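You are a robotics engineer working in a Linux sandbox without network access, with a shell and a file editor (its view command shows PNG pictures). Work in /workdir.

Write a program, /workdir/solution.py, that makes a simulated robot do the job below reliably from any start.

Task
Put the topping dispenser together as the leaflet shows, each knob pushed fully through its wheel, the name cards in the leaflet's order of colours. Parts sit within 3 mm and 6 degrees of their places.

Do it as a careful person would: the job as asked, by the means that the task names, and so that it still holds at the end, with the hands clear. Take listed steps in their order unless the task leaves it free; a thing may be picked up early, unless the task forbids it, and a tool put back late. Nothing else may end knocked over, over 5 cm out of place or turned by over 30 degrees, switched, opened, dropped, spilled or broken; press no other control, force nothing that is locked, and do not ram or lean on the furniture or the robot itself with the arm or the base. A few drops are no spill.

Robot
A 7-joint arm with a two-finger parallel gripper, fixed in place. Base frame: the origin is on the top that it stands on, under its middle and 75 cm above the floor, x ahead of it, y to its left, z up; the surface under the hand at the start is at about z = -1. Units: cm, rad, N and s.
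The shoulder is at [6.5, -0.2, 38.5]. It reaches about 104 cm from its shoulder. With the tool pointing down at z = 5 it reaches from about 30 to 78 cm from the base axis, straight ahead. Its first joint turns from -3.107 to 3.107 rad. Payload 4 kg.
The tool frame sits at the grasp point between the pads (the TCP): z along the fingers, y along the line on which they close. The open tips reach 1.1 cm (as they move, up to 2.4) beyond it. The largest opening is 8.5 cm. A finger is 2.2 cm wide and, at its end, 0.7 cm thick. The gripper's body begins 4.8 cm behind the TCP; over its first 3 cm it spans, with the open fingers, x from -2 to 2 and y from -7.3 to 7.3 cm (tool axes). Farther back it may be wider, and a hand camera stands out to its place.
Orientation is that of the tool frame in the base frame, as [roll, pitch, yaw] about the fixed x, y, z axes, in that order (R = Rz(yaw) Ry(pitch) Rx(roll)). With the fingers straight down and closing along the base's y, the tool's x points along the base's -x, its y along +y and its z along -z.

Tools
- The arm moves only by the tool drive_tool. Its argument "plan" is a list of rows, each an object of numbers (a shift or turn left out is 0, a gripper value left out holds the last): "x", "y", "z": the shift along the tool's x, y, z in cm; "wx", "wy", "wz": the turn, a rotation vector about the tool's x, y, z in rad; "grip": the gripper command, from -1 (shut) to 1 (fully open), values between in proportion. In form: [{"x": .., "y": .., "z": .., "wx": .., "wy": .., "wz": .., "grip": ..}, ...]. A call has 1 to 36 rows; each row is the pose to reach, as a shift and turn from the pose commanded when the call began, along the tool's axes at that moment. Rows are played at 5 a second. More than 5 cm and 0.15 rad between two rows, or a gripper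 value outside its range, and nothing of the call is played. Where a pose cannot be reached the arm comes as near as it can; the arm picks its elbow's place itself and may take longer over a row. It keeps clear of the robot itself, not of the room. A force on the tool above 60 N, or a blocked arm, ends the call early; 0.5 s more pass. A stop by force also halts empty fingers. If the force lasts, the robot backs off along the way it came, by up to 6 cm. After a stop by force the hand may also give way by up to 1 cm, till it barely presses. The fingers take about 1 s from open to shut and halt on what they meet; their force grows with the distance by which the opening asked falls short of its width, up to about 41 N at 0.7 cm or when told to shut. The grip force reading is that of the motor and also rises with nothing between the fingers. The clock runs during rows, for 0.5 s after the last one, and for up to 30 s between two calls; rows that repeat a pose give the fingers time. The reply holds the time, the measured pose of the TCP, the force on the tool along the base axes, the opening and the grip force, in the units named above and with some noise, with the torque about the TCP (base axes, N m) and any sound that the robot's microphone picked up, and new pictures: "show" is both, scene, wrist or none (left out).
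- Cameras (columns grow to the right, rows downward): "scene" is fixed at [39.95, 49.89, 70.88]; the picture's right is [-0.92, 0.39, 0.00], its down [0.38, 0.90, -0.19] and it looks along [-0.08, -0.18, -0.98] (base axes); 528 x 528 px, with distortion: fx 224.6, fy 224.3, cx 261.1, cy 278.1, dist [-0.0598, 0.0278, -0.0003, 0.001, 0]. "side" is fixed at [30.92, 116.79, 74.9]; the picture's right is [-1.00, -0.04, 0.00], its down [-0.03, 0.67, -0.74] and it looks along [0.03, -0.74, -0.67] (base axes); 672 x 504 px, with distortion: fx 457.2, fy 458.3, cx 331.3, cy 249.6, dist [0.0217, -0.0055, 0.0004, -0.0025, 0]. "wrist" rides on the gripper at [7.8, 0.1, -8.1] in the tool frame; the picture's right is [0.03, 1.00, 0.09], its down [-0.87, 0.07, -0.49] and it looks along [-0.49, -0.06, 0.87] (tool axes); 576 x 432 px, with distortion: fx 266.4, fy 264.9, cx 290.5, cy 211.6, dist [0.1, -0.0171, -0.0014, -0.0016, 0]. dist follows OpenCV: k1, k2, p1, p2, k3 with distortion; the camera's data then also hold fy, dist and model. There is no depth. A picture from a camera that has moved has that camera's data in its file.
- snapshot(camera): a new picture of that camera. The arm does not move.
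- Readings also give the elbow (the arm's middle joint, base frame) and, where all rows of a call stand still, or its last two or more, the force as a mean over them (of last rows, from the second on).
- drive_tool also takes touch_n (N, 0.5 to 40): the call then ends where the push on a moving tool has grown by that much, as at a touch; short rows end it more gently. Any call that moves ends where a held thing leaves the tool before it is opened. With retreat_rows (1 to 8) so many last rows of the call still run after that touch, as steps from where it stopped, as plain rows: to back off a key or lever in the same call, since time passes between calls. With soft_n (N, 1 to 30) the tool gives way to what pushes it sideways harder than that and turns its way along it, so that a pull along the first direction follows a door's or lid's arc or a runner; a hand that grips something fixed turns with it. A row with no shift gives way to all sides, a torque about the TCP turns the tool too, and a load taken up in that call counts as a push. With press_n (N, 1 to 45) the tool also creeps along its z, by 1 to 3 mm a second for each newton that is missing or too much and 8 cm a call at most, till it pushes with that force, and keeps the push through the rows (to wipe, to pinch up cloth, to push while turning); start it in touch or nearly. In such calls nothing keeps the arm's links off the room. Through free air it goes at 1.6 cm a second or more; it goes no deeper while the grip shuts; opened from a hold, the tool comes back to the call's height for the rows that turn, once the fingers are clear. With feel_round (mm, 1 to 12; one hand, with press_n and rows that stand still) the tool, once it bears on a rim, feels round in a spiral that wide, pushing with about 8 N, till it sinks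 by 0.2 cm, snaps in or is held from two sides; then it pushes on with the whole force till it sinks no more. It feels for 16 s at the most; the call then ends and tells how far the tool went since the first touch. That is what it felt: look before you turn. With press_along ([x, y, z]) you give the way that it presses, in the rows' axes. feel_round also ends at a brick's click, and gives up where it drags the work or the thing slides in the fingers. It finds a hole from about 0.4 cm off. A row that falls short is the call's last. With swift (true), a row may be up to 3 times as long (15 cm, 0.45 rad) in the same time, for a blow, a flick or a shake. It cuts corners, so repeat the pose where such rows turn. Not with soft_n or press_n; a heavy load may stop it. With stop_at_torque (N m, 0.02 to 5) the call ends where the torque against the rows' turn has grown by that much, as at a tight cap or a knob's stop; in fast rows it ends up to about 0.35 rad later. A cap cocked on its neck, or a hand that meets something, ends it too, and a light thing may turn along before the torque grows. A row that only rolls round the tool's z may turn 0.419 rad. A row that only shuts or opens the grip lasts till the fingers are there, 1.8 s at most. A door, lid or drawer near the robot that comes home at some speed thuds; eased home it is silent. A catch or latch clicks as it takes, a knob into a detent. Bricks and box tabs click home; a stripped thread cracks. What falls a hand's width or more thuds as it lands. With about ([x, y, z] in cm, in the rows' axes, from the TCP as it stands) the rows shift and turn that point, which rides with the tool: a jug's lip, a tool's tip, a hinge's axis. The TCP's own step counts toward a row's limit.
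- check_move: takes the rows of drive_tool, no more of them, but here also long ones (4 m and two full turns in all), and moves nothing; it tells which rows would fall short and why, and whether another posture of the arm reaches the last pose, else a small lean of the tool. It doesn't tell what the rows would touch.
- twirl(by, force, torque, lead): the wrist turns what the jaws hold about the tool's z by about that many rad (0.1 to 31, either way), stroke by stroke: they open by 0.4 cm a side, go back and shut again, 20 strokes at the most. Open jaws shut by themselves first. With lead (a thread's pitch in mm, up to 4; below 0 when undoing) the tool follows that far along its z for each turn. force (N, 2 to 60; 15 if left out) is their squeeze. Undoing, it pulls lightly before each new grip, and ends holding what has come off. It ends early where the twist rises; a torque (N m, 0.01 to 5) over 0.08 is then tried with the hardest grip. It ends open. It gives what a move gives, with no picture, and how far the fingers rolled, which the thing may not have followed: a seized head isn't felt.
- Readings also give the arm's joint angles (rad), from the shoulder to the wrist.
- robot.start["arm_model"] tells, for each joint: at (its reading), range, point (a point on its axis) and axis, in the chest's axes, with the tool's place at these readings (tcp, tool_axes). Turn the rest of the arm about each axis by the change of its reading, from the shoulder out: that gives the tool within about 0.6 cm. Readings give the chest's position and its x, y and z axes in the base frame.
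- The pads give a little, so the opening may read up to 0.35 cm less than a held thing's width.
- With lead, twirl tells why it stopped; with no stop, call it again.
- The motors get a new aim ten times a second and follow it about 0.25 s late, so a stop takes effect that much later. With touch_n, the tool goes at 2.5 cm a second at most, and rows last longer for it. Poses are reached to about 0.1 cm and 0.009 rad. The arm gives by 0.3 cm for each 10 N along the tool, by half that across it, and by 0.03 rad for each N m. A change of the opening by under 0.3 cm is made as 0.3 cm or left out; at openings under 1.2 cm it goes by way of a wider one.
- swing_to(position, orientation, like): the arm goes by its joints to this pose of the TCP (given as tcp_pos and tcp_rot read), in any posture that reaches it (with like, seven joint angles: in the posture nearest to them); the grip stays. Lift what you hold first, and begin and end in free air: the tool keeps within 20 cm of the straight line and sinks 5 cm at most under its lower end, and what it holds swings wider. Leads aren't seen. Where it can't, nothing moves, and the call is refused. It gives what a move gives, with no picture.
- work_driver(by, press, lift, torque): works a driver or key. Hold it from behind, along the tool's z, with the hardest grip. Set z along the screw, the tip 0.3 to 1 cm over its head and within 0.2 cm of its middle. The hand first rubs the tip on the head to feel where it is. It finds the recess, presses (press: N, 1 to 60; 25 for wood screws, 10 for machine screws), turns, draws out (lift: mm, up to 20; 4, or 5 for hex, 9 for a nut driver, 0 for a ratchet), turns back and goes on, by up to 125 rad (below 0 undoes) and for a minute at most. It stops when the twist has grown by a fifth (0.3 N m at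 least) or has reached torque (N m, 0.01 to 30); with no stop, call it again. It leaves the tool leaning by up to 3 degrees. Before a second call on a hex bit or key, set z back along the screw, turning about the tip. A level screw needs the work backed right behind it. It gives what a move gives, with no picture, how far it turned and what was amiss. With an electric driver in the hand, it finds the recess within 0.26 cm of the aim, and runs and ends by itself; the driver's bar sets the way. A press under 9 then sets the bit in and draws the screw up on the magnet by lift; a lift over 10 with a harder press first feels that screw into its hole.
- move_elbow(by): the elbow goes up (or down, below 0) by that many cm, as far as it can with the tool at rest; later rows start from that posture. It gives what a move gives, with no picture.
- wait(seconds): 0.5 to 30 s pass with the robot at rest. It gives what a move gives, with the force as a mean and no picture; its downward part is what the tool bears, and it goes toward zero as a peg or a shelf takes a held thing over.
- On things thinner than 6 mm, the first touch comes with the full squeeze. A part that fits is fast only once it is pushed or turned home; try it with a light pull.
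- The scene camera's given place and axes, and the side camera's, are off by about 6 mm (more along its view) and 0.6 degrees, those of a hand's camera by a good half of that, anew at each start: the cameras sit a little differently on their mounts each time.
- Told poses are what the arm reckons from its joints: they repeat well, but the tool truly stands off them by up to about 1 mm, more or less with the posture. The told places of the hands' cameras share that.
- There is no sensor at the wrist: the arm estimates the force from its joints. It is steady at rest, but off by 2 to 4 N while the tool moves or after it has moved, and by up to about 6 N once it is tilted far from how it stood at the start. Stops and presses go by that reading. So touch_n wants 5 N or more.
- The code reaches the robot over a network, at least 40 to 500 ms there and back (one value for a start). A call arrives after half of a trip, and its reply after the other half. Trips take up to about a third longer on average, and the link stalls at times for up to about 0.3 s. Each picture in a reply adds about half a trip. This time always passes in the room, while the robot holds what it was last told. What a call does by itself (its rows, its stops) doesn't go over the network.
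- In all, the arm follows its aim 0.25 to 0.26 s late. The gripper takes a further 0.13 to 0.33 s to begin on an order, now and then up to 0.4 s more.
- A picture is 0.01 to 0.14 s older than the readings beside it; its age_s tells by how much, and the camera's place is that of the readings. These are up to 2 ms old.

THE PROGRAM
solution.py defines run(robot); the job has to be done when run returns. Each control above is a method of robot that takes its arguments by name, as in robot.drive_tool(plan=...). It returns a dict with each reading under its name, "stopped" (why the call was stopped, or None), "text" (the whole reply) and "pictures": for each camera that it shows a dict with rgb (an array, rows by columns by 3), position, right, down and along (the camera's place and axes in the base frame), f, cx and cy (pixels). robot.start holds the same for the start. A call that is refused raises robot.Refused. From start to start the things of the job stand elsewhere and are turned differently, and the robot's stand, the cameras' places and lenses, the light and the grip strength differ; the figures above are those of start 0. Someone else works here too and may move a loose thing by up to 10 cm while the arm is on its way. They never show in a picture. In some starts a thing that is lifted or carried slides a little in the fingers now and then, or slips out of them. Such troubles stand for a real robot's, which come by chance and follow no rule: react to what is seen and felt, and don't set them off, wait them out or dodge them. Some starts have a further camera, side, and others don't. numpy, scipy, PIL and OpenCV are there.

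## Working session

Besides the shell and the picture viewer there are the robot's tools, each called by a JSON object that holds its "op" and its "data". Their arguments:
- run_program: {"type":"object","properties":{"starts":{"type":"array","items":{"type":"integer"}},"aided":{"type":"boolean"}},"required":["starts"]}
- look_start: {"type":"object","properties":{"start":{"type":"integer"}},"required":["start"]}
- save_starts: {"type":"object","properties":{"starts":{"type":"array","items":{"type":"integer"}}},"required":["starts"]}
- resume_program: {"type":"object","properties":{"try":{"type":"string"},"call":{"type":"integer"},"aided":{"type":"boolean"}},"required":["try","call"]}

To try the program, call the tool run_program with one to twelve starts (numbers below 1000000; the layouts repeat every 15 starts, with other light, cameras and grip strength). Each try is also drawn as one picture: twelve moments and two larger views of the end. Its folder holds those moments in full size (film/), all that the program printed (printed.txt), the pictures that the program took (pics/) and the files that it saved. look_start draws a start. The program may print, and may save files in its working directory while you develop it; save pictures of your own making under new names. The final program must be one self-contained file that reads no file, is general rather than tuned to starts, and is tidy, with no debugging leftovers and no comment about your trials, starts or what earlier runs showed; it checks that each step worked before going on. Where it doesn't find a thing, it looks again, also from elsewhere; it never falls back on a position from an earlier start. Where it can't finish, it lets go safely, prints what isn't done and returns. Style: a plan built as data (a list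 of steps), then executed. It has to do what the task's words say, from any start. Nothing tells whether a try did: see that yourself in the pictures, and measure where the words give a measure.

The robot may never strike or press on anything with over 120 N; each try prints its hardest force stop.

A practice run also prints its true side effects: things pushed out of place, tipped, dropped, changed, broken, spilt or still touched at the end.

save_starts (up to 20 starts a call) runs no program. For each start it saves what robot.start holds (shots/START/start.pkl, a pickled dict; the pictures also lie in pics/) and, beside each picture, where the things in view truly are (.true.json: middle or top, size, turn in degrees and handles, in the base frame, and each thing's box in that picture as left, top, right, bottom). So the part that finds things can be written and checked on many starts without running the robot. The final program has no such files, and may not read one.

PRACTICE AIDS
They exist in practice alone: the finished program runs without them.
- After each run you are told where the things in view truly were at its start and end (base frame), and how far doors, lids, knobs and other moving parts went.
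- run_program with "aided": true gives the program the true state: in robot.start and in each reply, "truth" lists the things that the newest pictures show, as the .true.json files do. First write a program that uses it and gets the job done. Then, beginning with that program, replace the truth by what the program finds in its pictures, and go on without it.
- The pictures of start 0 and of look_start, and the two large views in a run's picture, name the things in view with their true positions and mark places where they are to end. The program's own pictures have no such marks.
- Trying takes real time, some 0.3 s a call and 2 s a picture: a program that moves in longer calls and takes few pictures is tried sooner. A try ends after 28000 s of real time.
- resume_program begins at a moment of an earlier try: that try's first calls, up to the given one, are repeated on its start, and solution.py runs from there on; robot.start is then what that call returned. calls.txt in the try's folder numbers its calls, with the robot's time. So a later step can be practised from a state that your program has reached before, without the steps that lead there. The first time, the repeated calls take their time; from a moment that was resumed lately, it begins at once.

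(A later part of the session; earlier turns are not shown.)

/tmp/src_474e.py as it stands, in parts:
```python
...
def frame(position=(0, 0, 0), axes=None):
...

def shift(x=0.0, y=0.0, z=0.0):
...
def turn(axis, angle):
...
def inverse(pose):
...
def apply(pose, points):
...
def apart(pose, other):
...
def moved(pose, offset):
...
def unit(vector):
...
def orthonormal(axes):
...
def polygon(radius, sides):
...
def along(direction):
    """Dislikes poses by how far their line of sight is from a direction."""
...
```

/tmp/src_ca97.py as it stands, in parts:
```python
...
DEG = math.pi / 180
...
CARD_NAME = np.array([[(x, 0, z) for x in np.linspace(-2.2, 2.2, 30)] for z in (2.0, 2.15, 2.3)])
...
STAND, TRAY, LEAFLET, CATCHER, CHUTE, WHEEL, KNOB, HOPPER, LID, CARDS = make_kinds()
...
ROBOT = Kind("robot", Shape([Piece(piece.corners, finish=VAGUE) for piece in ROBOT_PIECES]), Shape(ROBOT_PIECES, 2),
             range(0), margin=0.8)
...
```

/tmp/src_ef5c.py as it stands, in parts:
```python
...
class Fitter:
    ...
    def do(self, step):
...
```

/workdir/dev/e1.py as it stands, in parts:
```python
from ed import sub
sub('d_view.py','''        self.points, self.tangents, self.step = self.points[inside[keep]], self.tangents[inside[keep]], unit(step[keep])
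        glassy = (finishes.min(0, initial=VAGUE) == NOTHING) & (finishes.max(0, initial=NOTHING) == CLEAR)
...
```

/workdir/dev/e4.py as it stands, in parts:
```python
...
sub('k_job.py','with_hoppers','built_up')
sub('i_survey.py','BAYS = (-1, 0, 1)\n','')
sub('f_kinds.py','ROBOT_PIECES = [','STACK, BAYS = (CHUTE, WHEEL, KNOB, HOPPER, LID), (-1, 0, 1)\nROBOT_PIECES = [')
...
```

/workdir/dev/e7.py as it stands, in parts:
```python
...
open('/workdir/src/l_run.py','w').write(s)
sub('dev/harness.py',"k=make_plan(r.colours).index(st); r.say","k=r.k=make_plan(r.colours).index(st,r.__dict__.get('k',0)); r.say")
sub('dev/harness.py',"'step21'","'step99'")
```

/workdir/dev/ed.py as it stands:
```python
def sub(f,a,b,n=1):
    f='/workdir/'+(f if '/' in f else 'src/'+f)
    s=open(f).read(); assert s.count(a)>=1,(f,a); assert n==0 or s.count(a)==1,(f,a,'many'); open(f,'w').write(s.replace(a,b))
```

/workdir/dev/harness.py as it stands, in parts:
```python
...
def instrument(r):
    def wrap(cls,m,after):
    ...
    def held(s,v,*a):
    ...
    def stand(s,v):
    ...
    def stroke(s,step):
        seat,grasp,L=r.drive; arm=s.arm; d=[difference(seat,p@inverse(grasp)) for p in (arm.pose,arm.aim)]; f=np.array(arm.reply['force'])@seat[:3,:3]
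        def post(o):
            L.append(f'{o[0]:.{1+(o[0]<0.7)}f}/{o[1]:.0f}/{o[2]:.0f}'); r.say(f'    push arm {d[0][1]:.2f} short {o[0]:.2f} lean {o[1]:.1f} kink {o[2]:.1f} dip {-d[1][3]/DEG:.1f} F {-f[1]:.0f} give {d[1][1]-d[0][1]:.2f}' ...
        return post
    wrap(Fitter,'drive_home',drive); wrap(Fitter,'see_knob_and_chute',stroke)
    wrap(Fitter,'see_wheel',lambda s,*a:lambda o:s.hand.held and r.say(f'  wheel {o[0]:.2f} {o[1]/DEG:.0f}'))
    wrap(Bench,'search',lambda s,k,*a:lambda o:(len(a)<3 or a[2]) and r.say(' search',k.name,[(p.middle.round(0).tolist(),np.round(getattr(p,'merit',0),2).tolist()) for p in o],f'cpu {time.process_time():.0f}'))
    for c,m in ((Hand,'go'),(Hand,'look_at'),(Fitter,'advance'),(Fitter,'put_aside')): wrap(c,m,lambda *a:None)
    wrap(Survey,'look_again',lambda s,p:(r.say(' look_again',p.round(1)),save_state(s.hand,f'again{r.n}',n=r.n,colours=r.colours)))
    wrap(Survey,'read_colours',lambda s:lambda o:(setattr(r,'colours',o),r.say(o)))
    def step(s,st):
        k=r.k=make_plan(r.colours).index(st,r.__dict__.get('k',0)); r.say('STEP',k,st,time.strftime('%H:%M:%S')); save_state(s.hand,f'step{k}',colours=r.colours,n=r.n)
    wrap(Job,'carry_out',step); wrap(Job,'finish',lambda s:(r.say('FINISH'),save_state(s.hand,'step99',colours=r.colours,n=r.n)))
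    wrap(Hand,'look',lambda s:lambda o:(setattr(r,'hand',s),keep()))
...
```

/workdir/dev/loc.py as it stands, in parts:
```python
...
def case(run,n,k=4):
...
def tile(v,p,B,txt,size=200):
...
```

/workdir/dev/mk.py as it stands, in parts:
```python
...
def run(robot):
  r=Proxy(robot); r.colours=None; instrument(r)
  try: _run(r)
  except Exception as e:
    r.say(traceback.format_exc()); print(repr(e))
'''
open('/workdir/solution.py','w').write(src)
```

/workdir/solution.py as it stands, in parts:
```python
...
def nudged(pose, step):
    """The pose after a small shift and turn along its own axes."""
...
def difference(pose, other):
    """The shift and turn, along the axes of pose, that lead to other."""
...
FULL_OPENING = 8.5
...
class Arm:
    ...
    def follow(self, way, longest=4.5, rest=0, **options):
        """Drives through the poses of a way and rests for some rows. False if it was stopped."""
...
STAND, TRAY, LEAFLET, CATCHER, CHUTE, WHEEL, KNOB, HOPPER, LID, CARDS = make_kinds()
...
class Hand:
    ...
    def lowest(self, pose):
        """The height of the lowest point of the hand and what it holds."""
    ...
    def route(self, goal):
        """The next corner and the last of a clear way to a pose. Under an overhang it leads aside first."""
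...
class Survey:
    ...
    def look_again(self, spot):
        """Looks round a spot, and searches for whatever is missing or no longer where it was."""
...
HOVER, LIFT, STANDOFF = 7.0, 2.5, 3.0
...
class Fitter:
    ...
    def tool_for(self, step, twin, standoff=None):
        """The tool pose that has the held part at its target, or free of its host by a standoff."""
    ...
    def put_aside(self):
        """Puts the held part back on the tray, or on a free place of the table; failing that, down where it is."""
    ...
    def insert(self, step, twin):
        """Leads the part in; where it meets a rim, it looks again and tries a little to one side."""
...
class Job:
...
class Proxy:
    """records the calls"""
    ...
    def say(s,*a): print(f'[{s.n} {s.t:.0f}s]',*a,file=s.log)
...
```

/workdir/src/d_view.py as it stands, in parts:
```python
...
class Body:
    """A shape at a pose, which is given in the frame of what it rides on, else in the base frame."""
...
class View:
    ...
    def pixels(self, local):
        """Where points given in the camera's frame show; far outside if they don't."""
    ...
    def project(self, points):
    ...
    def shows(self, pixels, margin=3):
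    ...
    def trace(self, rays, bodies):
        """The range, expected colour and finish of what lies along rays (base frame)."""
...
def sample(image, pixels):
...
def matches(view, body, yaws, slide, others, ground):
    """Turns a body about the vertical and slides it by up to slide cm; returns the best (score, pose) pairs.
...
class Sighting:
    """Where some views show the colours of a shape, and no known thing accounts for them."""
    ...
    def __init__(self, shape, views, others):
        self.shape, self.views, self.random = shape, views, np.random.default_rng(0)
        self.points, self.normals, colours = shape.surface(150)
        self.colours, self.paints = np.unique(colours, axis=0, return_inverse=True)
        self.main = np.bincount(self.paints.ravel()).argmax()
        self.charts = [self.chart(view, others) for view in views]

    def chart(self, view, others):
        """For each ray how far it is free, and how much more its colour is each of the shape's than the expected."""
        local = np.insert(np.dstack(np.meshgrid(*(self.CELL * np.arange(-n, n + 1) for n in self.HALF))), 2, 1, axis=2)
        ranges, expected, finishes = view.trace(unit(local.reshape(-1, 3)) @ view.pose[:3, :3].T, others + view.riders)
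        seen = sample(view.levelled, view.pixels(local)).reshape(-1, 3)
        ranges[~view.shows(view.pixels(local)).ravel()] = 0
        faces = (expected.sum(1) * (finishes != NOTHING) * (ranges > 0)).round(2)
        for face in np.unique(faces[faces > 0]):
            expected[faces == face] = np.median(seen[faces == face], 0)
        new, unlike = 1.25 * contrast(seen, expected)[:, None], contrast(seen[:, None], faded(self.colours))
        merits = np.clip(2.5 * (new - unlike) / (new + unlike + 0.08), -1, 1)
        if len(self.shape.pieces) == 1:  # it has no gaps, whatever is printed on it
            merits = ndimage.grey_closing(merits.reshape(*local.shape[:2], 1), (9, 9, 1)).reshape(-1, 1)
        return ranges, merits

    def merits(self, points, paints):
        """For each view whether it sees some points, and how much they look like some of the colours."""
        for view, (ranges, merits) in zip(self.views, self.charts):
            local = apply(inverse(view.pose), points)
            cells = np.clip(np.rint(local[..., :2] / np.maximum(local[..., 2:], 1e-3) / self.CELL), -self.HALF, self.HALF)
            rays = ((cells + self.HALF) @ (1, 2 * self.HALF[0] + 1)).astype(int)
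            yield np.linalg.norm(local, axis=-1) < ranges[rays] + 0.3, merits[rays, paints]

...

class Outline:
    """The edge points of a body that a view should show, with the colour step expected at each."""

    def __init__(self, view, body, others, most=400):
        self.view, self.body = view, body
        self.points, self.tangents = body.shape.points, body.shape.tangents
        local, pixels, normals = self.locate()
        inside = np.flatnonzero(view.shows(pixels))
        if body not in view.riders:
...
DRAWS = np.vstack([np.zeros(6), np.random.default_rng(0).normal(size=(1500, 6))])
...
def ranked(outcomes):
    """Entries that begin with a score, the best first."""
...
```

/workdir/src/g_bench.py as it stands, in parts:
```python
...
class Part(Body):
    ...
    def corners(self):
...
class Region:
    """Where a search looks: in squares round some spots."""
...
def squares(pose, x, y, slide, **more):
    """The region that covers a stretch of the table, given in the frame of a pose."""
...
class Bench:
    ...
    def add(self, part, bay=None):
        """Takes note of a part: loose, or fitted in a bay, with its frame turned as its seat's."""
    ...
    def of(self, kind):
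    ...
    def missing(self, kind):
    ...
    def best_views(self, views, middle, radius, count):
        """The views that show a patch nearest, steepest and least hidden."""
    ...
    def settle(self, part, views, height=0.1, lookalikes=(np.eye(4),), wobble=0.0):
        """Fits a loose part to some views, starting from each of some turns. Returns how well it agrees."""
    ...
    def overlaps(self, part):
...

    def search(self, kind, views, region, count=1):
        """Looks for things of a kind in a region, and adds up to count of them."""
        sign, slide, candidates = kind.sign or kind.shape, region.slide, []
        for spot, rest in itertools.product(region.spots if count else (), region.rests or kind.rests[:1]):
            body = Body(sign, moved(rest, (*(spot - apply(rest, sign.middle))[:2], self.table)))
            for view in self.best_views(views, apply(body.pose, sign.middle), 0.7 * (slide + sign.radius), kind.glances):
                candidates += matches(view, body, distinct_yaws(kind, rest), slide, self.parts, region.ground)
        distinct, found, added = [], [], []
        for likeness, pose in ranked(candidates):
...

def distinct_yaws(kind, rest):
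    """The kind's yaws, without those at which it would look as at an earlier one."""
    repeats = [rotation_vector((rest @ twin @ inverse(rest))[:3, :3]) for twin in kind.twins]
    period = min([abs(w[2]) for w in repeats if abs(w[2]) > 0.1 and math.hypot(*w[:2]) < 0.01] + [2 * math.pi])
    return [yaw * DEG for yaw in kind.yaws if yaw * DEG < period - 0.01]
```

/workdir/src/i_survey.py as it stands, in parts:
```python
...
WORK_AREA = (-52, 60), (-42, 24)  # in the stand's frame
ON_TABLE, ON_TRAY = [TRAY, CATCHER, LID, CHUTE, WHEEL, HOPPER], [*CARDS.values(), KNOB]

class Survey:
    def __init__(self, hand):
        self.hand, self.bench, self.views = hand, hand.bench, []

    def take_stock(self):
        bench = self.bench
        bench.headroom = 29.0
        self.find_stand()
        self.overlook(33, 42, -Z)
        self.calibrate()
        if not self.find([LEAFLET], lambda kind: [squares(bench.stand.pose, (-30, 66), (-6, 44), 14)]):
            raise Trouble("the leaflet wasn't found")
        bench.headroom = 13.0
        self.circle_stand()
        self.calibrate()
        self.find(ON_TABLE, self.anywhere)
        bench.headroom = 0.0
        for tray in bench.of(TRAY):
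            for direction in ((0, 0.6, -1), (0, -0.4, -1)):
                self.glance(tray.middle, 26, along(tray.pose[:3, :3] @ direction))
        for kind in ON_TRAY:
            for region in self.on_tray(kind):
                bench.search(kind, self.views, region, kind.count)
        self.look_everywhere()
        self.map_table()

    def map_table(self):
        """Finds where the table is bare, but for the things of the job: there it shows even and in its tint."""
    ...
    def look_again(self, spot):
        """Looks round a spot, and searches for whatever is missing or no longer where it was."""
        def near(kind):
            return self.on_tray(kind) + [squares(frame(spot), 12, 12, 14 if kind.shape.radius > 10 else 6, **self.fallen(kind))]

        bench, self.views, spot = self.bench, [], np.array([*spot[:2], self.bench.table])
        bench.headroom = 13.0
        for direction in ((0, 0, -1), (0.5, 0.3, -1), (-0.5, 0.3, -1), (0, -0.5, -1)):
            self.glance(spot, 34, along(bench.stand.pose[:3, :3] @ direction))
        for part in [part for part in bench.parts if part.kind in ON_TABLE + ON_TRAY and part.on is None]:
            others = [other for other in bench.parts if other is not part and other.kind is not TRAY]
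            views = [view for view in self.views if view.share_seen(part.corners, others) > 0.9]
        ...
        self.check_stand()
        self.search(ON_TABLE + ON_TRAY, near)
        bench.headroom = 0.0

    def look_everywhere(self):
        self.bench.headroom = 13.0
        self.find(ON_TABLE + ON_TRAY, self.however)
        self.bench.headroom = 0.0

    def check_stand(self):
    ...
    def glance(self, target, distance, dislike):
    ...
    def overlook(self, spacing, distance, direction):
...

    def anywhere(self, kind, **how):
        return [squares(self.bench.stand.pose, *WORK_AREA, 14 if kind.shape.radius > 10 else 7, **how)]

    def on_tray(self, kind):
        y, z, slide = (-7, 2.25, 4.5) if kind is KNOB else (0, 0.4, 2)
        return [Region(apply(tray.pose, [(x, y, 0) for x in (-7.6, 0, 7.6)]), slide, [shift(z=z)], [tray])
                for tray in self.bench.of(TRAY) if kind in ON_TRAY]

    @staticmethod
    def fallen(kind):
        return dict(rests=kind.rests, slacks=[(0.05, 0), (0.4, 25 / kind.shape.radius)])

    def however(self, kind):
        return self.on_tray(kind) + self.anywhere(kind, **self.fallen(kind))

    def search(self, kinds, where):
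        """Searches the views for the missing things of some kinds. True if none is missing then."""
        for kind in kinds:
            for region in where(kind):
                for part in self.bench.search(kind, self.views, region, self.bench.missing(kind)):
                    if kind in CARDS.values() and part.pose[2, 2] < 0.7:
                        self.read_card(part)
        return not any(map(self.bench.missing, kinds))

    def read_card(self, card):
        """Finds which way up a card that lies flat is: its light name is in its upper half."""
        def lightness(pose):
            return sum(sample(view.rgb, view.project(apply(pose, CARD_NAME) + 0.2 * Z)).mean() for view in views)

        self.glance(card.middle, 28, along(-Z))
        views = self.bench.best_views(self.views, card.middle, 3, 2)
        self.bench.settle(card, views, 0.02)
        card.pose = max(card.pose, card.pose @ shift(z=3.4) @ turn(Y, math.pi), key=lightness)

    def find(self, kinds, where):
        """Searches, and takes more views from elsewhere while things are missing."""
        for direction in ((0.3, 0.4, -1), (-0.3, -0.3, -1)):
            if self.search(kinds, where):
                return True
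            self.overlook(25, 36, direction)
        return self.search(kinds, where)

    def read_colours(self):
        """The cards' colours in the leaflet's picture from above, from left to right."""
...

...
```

```bash
cd /workdir/dev; python - <<'E'
import re,glob,collections,numpy as np
D=collections.defaultdict(list)
for f in glob.glob('/workdir/runs/03[89]*/log.txt'):
    for l in open(f):
        if 'STEP 0' in l: break
        m=re.search(r'search (.*?) \[(.*)\] cpu',l)
        if m: D[m[1]]+=[float(x) for x in re.findall(r'\], ([0-9.]+)\)',m[2])]
for k,v in D.items(): print(k,np.sort(v)[:4],np.median(v))
from ed import sub
sub('d_view.py','''        self.shape, self.views, self.random = shape, views, np.random.default_rng(0)
''','''        self.shape, self.random = shape, np.random.default_rng(0)
''')
sub('d_view.py','self.charts = [self.chart(view, others) for view in views]','self.charts = {view: self.chart(view, others) for view in views}')
sub('d_view.py','''        self.colours, self.paints = np.unique(colours, axis=0, return_inverse=True)
        self.main = np.bincount(self.paints.ravel()).argmax()
''','''        self.colours, paints = np.unique(colours, axis=0, return_inverse=True)
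        self.paints, self.main = paints.ravel(), np.bincount(paints.ravel()).argmax()
''')
sub('d_view.py','''        ranges, expected, finishes = view.trace(unit(local.reshape(-1, 3)) @ view.pose[:3, :3].T, others + view.riders)
        seen = sample(view.levelled, view.pixels(local)).reshape(-1, 3)
        ranges[~view.shows(view.pixels(local)).ravel()] = 0
''','''        rays, pixels = unit(local.reshape(-1, 3)) @ view.pose[:3, :3].T, view.pixels(local)
        ranges, expected, finishes = view.trace(rays, others + view.riders)
        seen = sample(view.levelled, pixels).reshape(-1, 3)
        ranges[~view.shows(pixels).ravel() | (rays[:, 2] > -0.5)] = 0
''')
s=open('../src/d_view.py').read()
a=s.index('    def merits(self, points, paints):'); b=s.index('class Outline:')
s=s[:a]+'''    def merits(self, view, points, paints):
        """How much some points look like some of the colours in a view, from -1 to 1; 0 where they are hidden."""
        (ranges, merits), local = self.charts[view], apply(inverse(view.pose), points)
        cells = np.rint(local[..., :2] / np.maximum(local[..., 2:], 1e-3) / self.CELL).clip(-self.HALF, self.HALF)
        rays = ((cells + self.HALF) @ (1, 2 * self.HALF[0] + 1)).astype(int)
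        return merits[rays, paints] * (np.linalg.norm(local, axis=-1) < ranges[rays] + 0.3)

    def spots(self, low, high):
        """The points in a box round which the views agree on the main colour, the clearest first."""
        grid = np.stack(np.meshgrid(*(np.arange(a, b, 0.6) for a, b in zip(low, high))), -1)
        total, count = np.zeros((2, *grid.shape[:-1]))
        for view in self.charts:
            merits = self.merits(view, grid, self.main)
            total += np.minimum(merits, 2 * merits)
            count += merits != 0
        support = np.maximum(total, 0) / np.maximum(count, 2.8)
        blobs = np.subtract(*(ndimage.gaussian_filter(support, blur, mode="constant") for blur in (1.7, 5)))
        peaks = (blobs == ndimage.maximum_filter(blobs, 7)) & (blobs > 0.02)
        return grid[peaks][np.argsort(-blobs[peaks])]

    def cover(self, views, axes, places):
        """How much of its own colours the shape covers in some views, less other colours, at one pose or many."""
        points, normals = (vectors @ axes.swapaxes(-1, -2) for vectors in (self.points, self.normals))
        return sum((self.merits(view, points + places[..., None, :], self.paints)
                    * np.abs(normals @ unit(places - view.pose[:3, 3])[..., None])[..., 0]).mean(-1) / len(views)
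                   for view in views)

    def poses(self, views, spot, floor):
        """The poses of the shape at a spot and above a floor, in any attitude, that cover most."""
        middle = self.points[self.paints == self.main].mean(0)
        axes, places = Rotation.random(800, self.random).as_matrix()[:, None], np.tile(spot, (800, 1, 1))
        for keep, scale in ((30, 0.6), (16, 0.5), (10, 0.3), (6, 0.2), (6, 0.1), (4, 0)):
            depths = (axes[..., 2, :] @ (middle - self.shape.corners).T).max(-1)
            places[..., 2] = np.maximum(places[..., 2], floor + depths)
            scores = self.cover(views, axes, places - axes @ middle)
            families = np.argsort(-scores.max(1))[:keep]
            axes, places = (values[families, scores[families].argmax(1), None] for values in (axes, places))
            steps = scale * DRAWS[:80] @ orthonormal(self.random.normal(size=(6, 6)))
            axes, places = Rotation.from_rotvec(0.4 * steps[:, 3:]).as_matrix() @ axes, places + steps[:, :3]
        return [frame(place, attitude) @ frame(-middle) for attitude, place in zip(axes[:, 0], places[:, 0])]


'''+s[b:]
open('../src/d_view.py','w').write(s)

s=open('../src/g_bench.py').read()
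a=s.index('    def search(self, kind'); b=s.index('def distinct_yaws')
s=s[:a]+'''    def matched(self, kind, views, region):
        """Parts of a kind that may lie in a region, the likeliest first, each after its likeness and agreement."""
        sign, slide, candidates, distinct = kind.sign or kind.shape, region.slide, [], []
        for spot, rest in itertools.product(region.spots, region.rests or kind.rests[:1]):
            body = Body(sign, moved(rest, (*(spot - apply(rest, sign.middle))[:2], self.table)))
            for view in self.best_views(views, apply(body.pose, sign.middle), 0.7 * (slide + sign.radius), kind.glances):
                candidates += matches(view, body, distinct_yaws(kind, rest), slide, self.parts, region.ground)
        for likeness, pose in ranked(candidates):
            if len(distinct) < 100 and not self.overlaps(Part(kind, pose)) and \\
                    all(cm > 0.7 or rad > 0.2 for cm, rad in (apart(pose, other) for _, other in distinct)):
                distinct.append((likeness, pose))
        for likeness, pose in distinct:
            nearest = self.best_views(views, apply(pose, sign.middle), sign.radius, 3) or views[:1]
            closer = matches(nearest[0], Body(sign, pose), np.arange(-1, 2) * kind.yaws.step * DEG, max(slide / 4, 1.5),
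                             self.parts, region.ground)
            likeness, pose = ranked(closer or [(likeness, pose)])[0]
            for height, wobble in region.slacks:
                part = Part(kind, pose)
                agreement = self.settle(part, nearest, height, kind.lookalikes, wobble) - 0.06 * bool(wobble)
                yield likeness, agreement - 0.12 * (cdist([part.middle[:2]], self.foreign[:, :2]) < 1.5).any(), part

    def search(self, kind, views, region, count=1, least=0.48):
        """Looks for things of a kind in a region, and adds up to count of them."""
        def add_better_than(need):
            for _, agreement, part in ranked(found):
                if len(added) < count and agreement > need and part not in added and not self.overlaps(part):
                    added.append(part)
                    self.parts.append(part)
            return added

        found, added = [], []
        for likeness, agreement, part in self.matched(kind, views, region) if count else ():
            found.append((agreement ** 2 * likeness, agreement, part))
            if len(found) >= 5 + 4 * count and len(add_better_than(max(least, 0.6))) == count:
                break
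        return add_better_than(least)

    def leads(self, kind, views, regions):
        """Pairs of a merit and a part that may be a lost one: as it rests in some regions, or anyhow above them."""
        def nearest(point):
            return self.best_views(views, point, 3, 4)

        found = [(agreement, part) for region in regions for _, agreement, part
                 in itertools.islice(self.matched(kind, views, region), 10 + len(region.spots))]
        if kind.shape.radius < 7:
            sighting, middles = Sighting(kind.shape, views, self.parts), np.vstack([region.spots for region in regions])
            top = max(part.corners[:, 2].max() for part in self.parts if part.kind not in (ROBOT, LEAFLET))
            spots = sighting.spots((*middles.min(0)[:2] - 9, self.table), (*middles.max(0)[:2] + 9, top + 4))
            for spot in spots[(cdist(spots[:, :2], self.spots[:, :2]) < 5).any(1)][:4]:
                for pose in sighting.poses(nearest(spot), spot, self.table) if nearest(spot) else ():
                    part = Part(kind, pose)
                    found.append((self.settle(part, nearest(spot), 0.3, wobble=5) - 0.06, part))
            found = [(agreement + min(sighting.cover(nearest(part.middle), part.pose[:3, :3], part.pose[:3, 3]), 0.3) / 2,
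                      part) for agreement, part in found]
        return [lead for lead in ranked(found) if not self.overlaps(lead[1])]


'''+s[b:]
open('../src/g_bench.py','w').write(s)

sub('i_survey.py','''                bench.search(kind, self.views, region, kind.count)
        self.look_everywhere()
        self.map_table()
''','''                bench.search(kind, self.views, region, kind.count, 0.66)
        self.map_table()
        self.look_everywhere()
''')
sub('i_survey.py','''        bench, self.views, spot = self.bench, [], np.array([*spot[:2], self.bench.table])
''','''        bench, spot = self.bench, np.array([*spot[:2], self.bench.table])
        self.views, self.doubts = [], []
''')
sub('i_survey.py','''        self.hand, self.bench, self.views = hand, hand.bench, []
''','''        self.hand, self.bench, self.views = hand, hand.bench, []
        self.doubts = []  # leads that a close look didn't bear out
''')
sub('i_survey.py','''        self.search(ON_TABLE + ON_TRAY, near)
''','''        self.track_down(near)
''')
sub('i_survey.py','''        self.bench.headroom = 13.0
        self.find(ON_TABLE + ON_TRAY, self.however)
        self.bench.headroom = 0.0
''','''        """Searches the whole table for what is missing. In the end a doubtful find is better than none."""
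        self.bench.headroom = 13.0
        self.insist(lambda: self.track_down(lambda kind: self.on_tray(kind) + [self.anywhere(kind, **fallen(kind))]))
        for merit, part in ranked(self.doubts):
            if merit > 0.5 and self.bench.missing(part.kind) and not self.bench.overlaps(part):
                self.accept(part)
        self.bench.headroom = 0.0
''')
sub('i_survey.py','**self.fallen(kind))]\n\n        bench, spot','**fallen(kind))]\n\n        bench, spot')
s=open('../src/i_survey.py').read()
a=s.index('    def anywhere(self'); b=s.index('    def read_colours')
s=s[:a]+'''    def anywhere(self, kind, **how):
        return squares(self.bench.stand.pose, *WORK_AREA, 14 if kind.shape.radius > 10 else 7, **how)

    def on_tray(self, kind):
        y, z, slide = (-7, 2.25, 4.5) if kind is KNOB else (0, 0.45, 0.8)
        return [Region(apply(tray.pose, [(x, y, 0) for x in (-7.6, 0, 7.6)]), slide, [shift(z=z)], [tray])
                for tray in self.bench.of(TRAY) if kind in ON_TRAY]

    def insist(self, search):
        """Takes more views from elsewhere till a search succeeds. False if it doesn't."""
        for direction in ((0.3, 0.4, -1), (-0.3, -0.3, -1)):
            if search():
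                return True
            self.overlook(25, 36, direction)
        return search()

    def search(self, kinds, where):
        """Searches the views for things that lie as they usually do. True if none is missing then."""
        for kind in kinds:
            self.bench.search(kind, self.views, where(kind), self.bench.missing(kind))
        return not any(map(self.bench.missing, kinds))

    def track_down(self, where):
        """Follows up the likeliest places of the missing things. True if none is missing then."""
        bench = self.bench
        for kind in filter(bench.missing, ON_TABLE + ON_TRAY):
            enough = len(self.doubts) + 3
            for merit, part in bench.leads(kind, self.views, where(kind)):
                if not bench.missing(kind) or merit < 0.4 or len(self.doubts) == enough:
                    break
                if not bench.overlaps(part) and all(math.dist(part.middle, doubt.middle) > 3
                                                    for _, doubt in self.doubts if doubt.kind is kind):
                    self.follow_up(merit, part)
        return not any(map(bench.missing, ON_TABLE + ON_TRAY))

    def follow_up(self, merit, part):
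        """Takes a lead as found, after a close look from three sides unless it is beyond doubt."""
        kind, known = part.kind, len(self.views)
        if merit < 0.85:
            for direction in np.c_[polygon(0.65, 3), -np.ones(3)]:
                self.glance(part.middle, 17 + kind.shape.radius, along(direction))
            regions = [region for region in self.on_tray(kind) if cdist([part.middle], region.spots).min() < 6]
            regions.append(Region(part.middle[None], 4, **fallen(kind)))
            merit, part = (self.bench.leads(kind, self.views[known:], regions) or [(0, part)])[0]
        if merit > 0.62:
            self.accept(part)
        else:
            self.doubts.append((merit, part))

    def accept(self, part):
        """Takes note of a part that was found. A card that lies flat is turned so that its light name is up."""
        def lightness(pose):
            face = 0.2 * np.sign(pose[2, 1]) * Y
            return sum(sample(view.rgb, view.project(apply(pose, CARD_NAME + face))).mean() for view in views)

        self.bench.parts.append(part)
        if part.kind in CARDS.values():
            views = self.bench.best_views(self.views, part.middle, 3, 3)
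            part.pose = max(part.pose, part.pose @ shift(z=3.4) @ turn(Y, math.pi),
                            key=lightness if abs(part.pose[2, 2]) < 0.94 else lambda pose: pose[2, 2])

'''+s[b:]
s=s.replace('''class Survey:''','''def fallen(kind):
    """How a thing may lie that has been dropped or moved."""
    return dict(rests=kind.rests, slacks=[(0.05, 0), (0.4, 25 / kind.shape.radius)])


class Survey:''')
open('../src/i_survey.py','w').write(s)
sub('i_survey.py','''        if not self.find([LEAFLET], lambda kind: [squares(bench.stand.pose, (-30, 66), (-6, 44), 14)]):''','''        if not self.insist(lambda: self.search([LEAFLET], lambda _: squares(bench.stand.pose, (-30, 66), (-6, 44), 14))):''')
sub('i_survey.py','''        self.find(ON_TABLE, self.anywhere)''','''        self.insist(lambda: self.search(ON_TABLE, self.anywhere))''')
E
python -c "import lib"; grep -n "self.fallen\|self.find(\|however" ../src/*.py
```

```text
stand [0.57 0.81 0.81 0.84] 0.86
leaflet [0.85 0.86 0.87 0.9 ] 0.925
tray [0.71 0.73 0.76 0.76] 0.81
crumb catcher [0.79 0.81 0.82 0.84] 0.88
lid [0.76 0.77 0.77 0.79] 0.84
chute [0.68 0.69 0.73 0.73] 0.805
wheel [0.74 0.74 0.75 0.75] 0.82
hopper [0.61 0.62 0.63 0.63] 0.7
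orange card [0.89 0.9  0.9  0.9 ] 0.915
purple card [0.6  0.75 0.81 0.84] 0.875
teal card [0.84 0.84 0.86 0.87] 0.905
knob [0.64 0.64 0.67 0.67] 0.765
```

```bash
cd /workdir/dev; python - <<'E'
from ed import sub
sub('g_bench.py','''        if kind.shape.radius < 7:
            sighting, middles''','''        if kind.shape.radius > 7:
            found = [(agreement + 0.08, part) for agreement, part in found]
        else:
            sighting, middles''')
sub('dev/harness.py',"    for c,m in ((Hand,'go')","""    wrap(Bench,'leads',lambda s,k,v,*a:lambda o:(r.say(' leads',k.name,len(v),[(round(float(m),2),p.middle.round(1).tolist()) for m,p in o[:3]],f'cpu {time.process_time():.0f}'),keep()))
    wrap(Survey,'accept',lambda s,p:lambda o:(r.say(' accept',p.kind.name,p.middle.round(1),'up',p.pose[2,:3].round(2)),keep()))
    for c,m in ((Hand,'go')""")
sub('dev/mk.py',"open('/workdir/solution.py','w')","if 'drop' in sys.argv: src+=open('/workdir/dev/drop.py').read()\nopen('/workdir/solution.py','w')")
sub('dev/mk.py',"  r=Proxy(robot); r.colours=None; instrument(r)","  global r\n  r=Proxy(robot); r.colours=None; instrument(r)")
E
cat > drop.py <<'E'

import random
P={CATCHER:0.5,CHUTE:0.5,WHEEL:0.6,KNOB:0.8,HOPPER:0.5,LID:0.6,**{c:0.8 for c in CARDS.values()}}
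ST=dict(armed=False,seen=set(),rng=None,done=set())
def _patch():
    go,carry,advance=Hand.go,Job.carry_out,Fitter.advance
    def go2(s,goal,before=None):
        if not (s.held and ST['armed']): return go(s,goal,before)
        ST['armed']=False; rng=ST['rng']; arm=s.arm; up,across=s.route(goal); u=rng.random(); grip=arm.grip; tail=[]
        if u>0.5 and across:
            arm.follow([up]); k=rng.randrange(len(across)); arm.follow(across[:k+1],3.5); tail=across[k+1:k+3]
        elif u>0.2: arm.follow([nudged(arm.pose,rng.random()*difference(arm.pose,up))])
        r.say('DROP',s.held.kind.name,s.arm.pose[:3,3].round(1),'fall',round(s.lowest(arm.pose)-s.bench.table,1))
        arm.holding=False; arm.grip=float(min(1,2*(arm.opening+0.5)/FULL_OPENING-1)); arm.follow(tail,2,rest=4); arm.grip=grip; arm.holding=True; arm.follow([],rest=5)
        r.say('  still held'); return go(s,goal,before)
    def carry2(s,step):
        ST['rng']=ST['rng'] or random.Random(SEED+int(abs(s.bench.stand.pose[0,3])*1000))
        if step in ST['seen']: return None
        ST['armed']=step.bay is not None and ST['rng'].random()<P[step.kind]; ST['seen'].add(step)
        why=carry(s,replace(step,needs=tuple(k for k in step.needs if k not in (KNOB,WHEEL))))
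        for k in P: k.count-=s.bench.missing(k)
        return why
    def advance2(s,step):
        if step.kind is not KNOB: return advance(s,step)
        try: return advance(s,step)
        except StopIteration:
            part=s.hand.held; s.origins={}; s.arm.follow([s.tool_for(step,ST['twin'],STANDOFF)]); s.put_aside(); part.kind=copy.copy(KNOB); KNOB.count-=1; return True
    def work(s,step,twin): ST['twin']=twin; raise StopIteration
    Hand.go,Job.carry_out,Fitter.advance,Fitter.work_in=go2,carry2,advance2,work
_patch(); SEED=1
E
python mk.py drop; cd ..; python -c "import solution"; cd dev; mkdir -p /tmp/mk/mine; cd /tmp/mk; python - <<'E'
import sys; sys.path.insert(0,'/workdir/dev')
from loc import *
for run,n in [('039_start38',321),('039_start46',701),('039_start45',202),('039_start46',71)]:
    h,vs=case(run,n); B=h.bench; S=Survey(h); spot=h.arm.pose[:3,3]; it=itertools.cycle(vs); S.glance=lambda *a:S.views.append(copy.copy(next(it)))
    n0=list(B.parts); t=time.time(); S.look_again(spot); print(run,[(p.kind.name,p.middle.round(1),p.pose[2,:3].round(2)) for p in B.parts if p not in n0],len(S.views),[(round(m,2),p.middle.round()) for m,p in S.doubts],f'{time.time()-t:.0f}s')
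h,vs=case('039_start45',219,19); S=Survey(h); S.views=vs; it=itertools.cycle(vs); S.glance=lambda *a:S.views.append(copy.copy(next(it))); t=time.time()
print(S.track_down(lambda kind:[S.anywhere(kind,**fallen(kind))]),[(round(m,2),p.middle.round()) for m,p in S.doubts],f'{time.time()-t:.0f}s')
import resource; print(resource.getrusage(resource.RUSAGE_SELF).ru_maxrss/1e3)
E
```

```text
039_start38 [('knob', array([36.1, 57.2,  3.2]), array([-0.8 ,  0.27,  0.54]))] 7 [] 28s
039_start46 [('teal card', array([46.7, 49.4,  0.5]), array([ 0.05, -1.  ,  0.05]))] 4 [] 8s
039_start45 [('wheel', array([28.9, 83.5,  1.1]), array([-0.01,  0.  ,  1.  ]))] 4 [] 8s
039_start46 [] 4 [] 4s
False [] 26s
415.748
```

```bash
cd /workdir/dev; python - <<'E'
from ed import sub
sub('d_view.py','''        grid = np.stack(np.meshgrid(*(np.arange(a, b, 0.6) for a, b in zip(low, high))), -1)
        total, count = np.zeros((2, *grid.shape[:-1]))
        for view in self.charts:
            merits = self.merits(view, grid, self.main)
            total += np.minimum(merits, 2 * merits)
            count += merits != 0
        support = np.maximum(total, 0) / np.maximum(count, 2.8)
        blobs = np.subtract(*(ndimage.gaussian_filter(support, blur, mode="constant") for blur in (1.7, 5)))
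''','''        def vote(points):
            merits = np.array([self.merits(view, points, self.main) for view in self.charts])
            return np.minimum(merits, 2 * merits).sum(0).clip(0) / (merits != 0).sum(0).clip(2.8)

        grid = np.stack(np.meshgrid(*(np.arange(a, b, 0.6, np.float32) for a, b in zip(low, high))), -1)
        votes = np.float32([vote(slab) for slab in grid])
        blobs = np.subtract(*(ndimage.gaussian_filter(votes, blur, mode="constant") for blur in (1.7, 5)))
''')
E
python mk.py drop; cd /tmp/mk; python - <<'E'
import sys; sys.path.insert(0,'/workdir/dev')
from loc import *
import resource; print(resource.getrusage(resource.RUSAGE_SELF).ru_maxrss/1e3)
h,vs=case('039_start46',701,19); S=Survey(h); S.views=vs; it=itertools.cycle(vs); S.glance=lambda *a:S.views.append(copy.copy(next(it))); t=time.time()
print(S.track_down(lambda kind:[S.anywhere(kind,**fallen(kind))]),h.bench.parts[-1].middle,[(round(m,2),p.middle.round()) for m,p in S.doubts],f'{time.time()-t:.0f}s')
print(resource.getrusage(resource.RUSAGE_SELF).ru_maxrss/1e3)
E
```

```text
89.88
True [46.727 49.346  0.489] [] 40s
316.412
```

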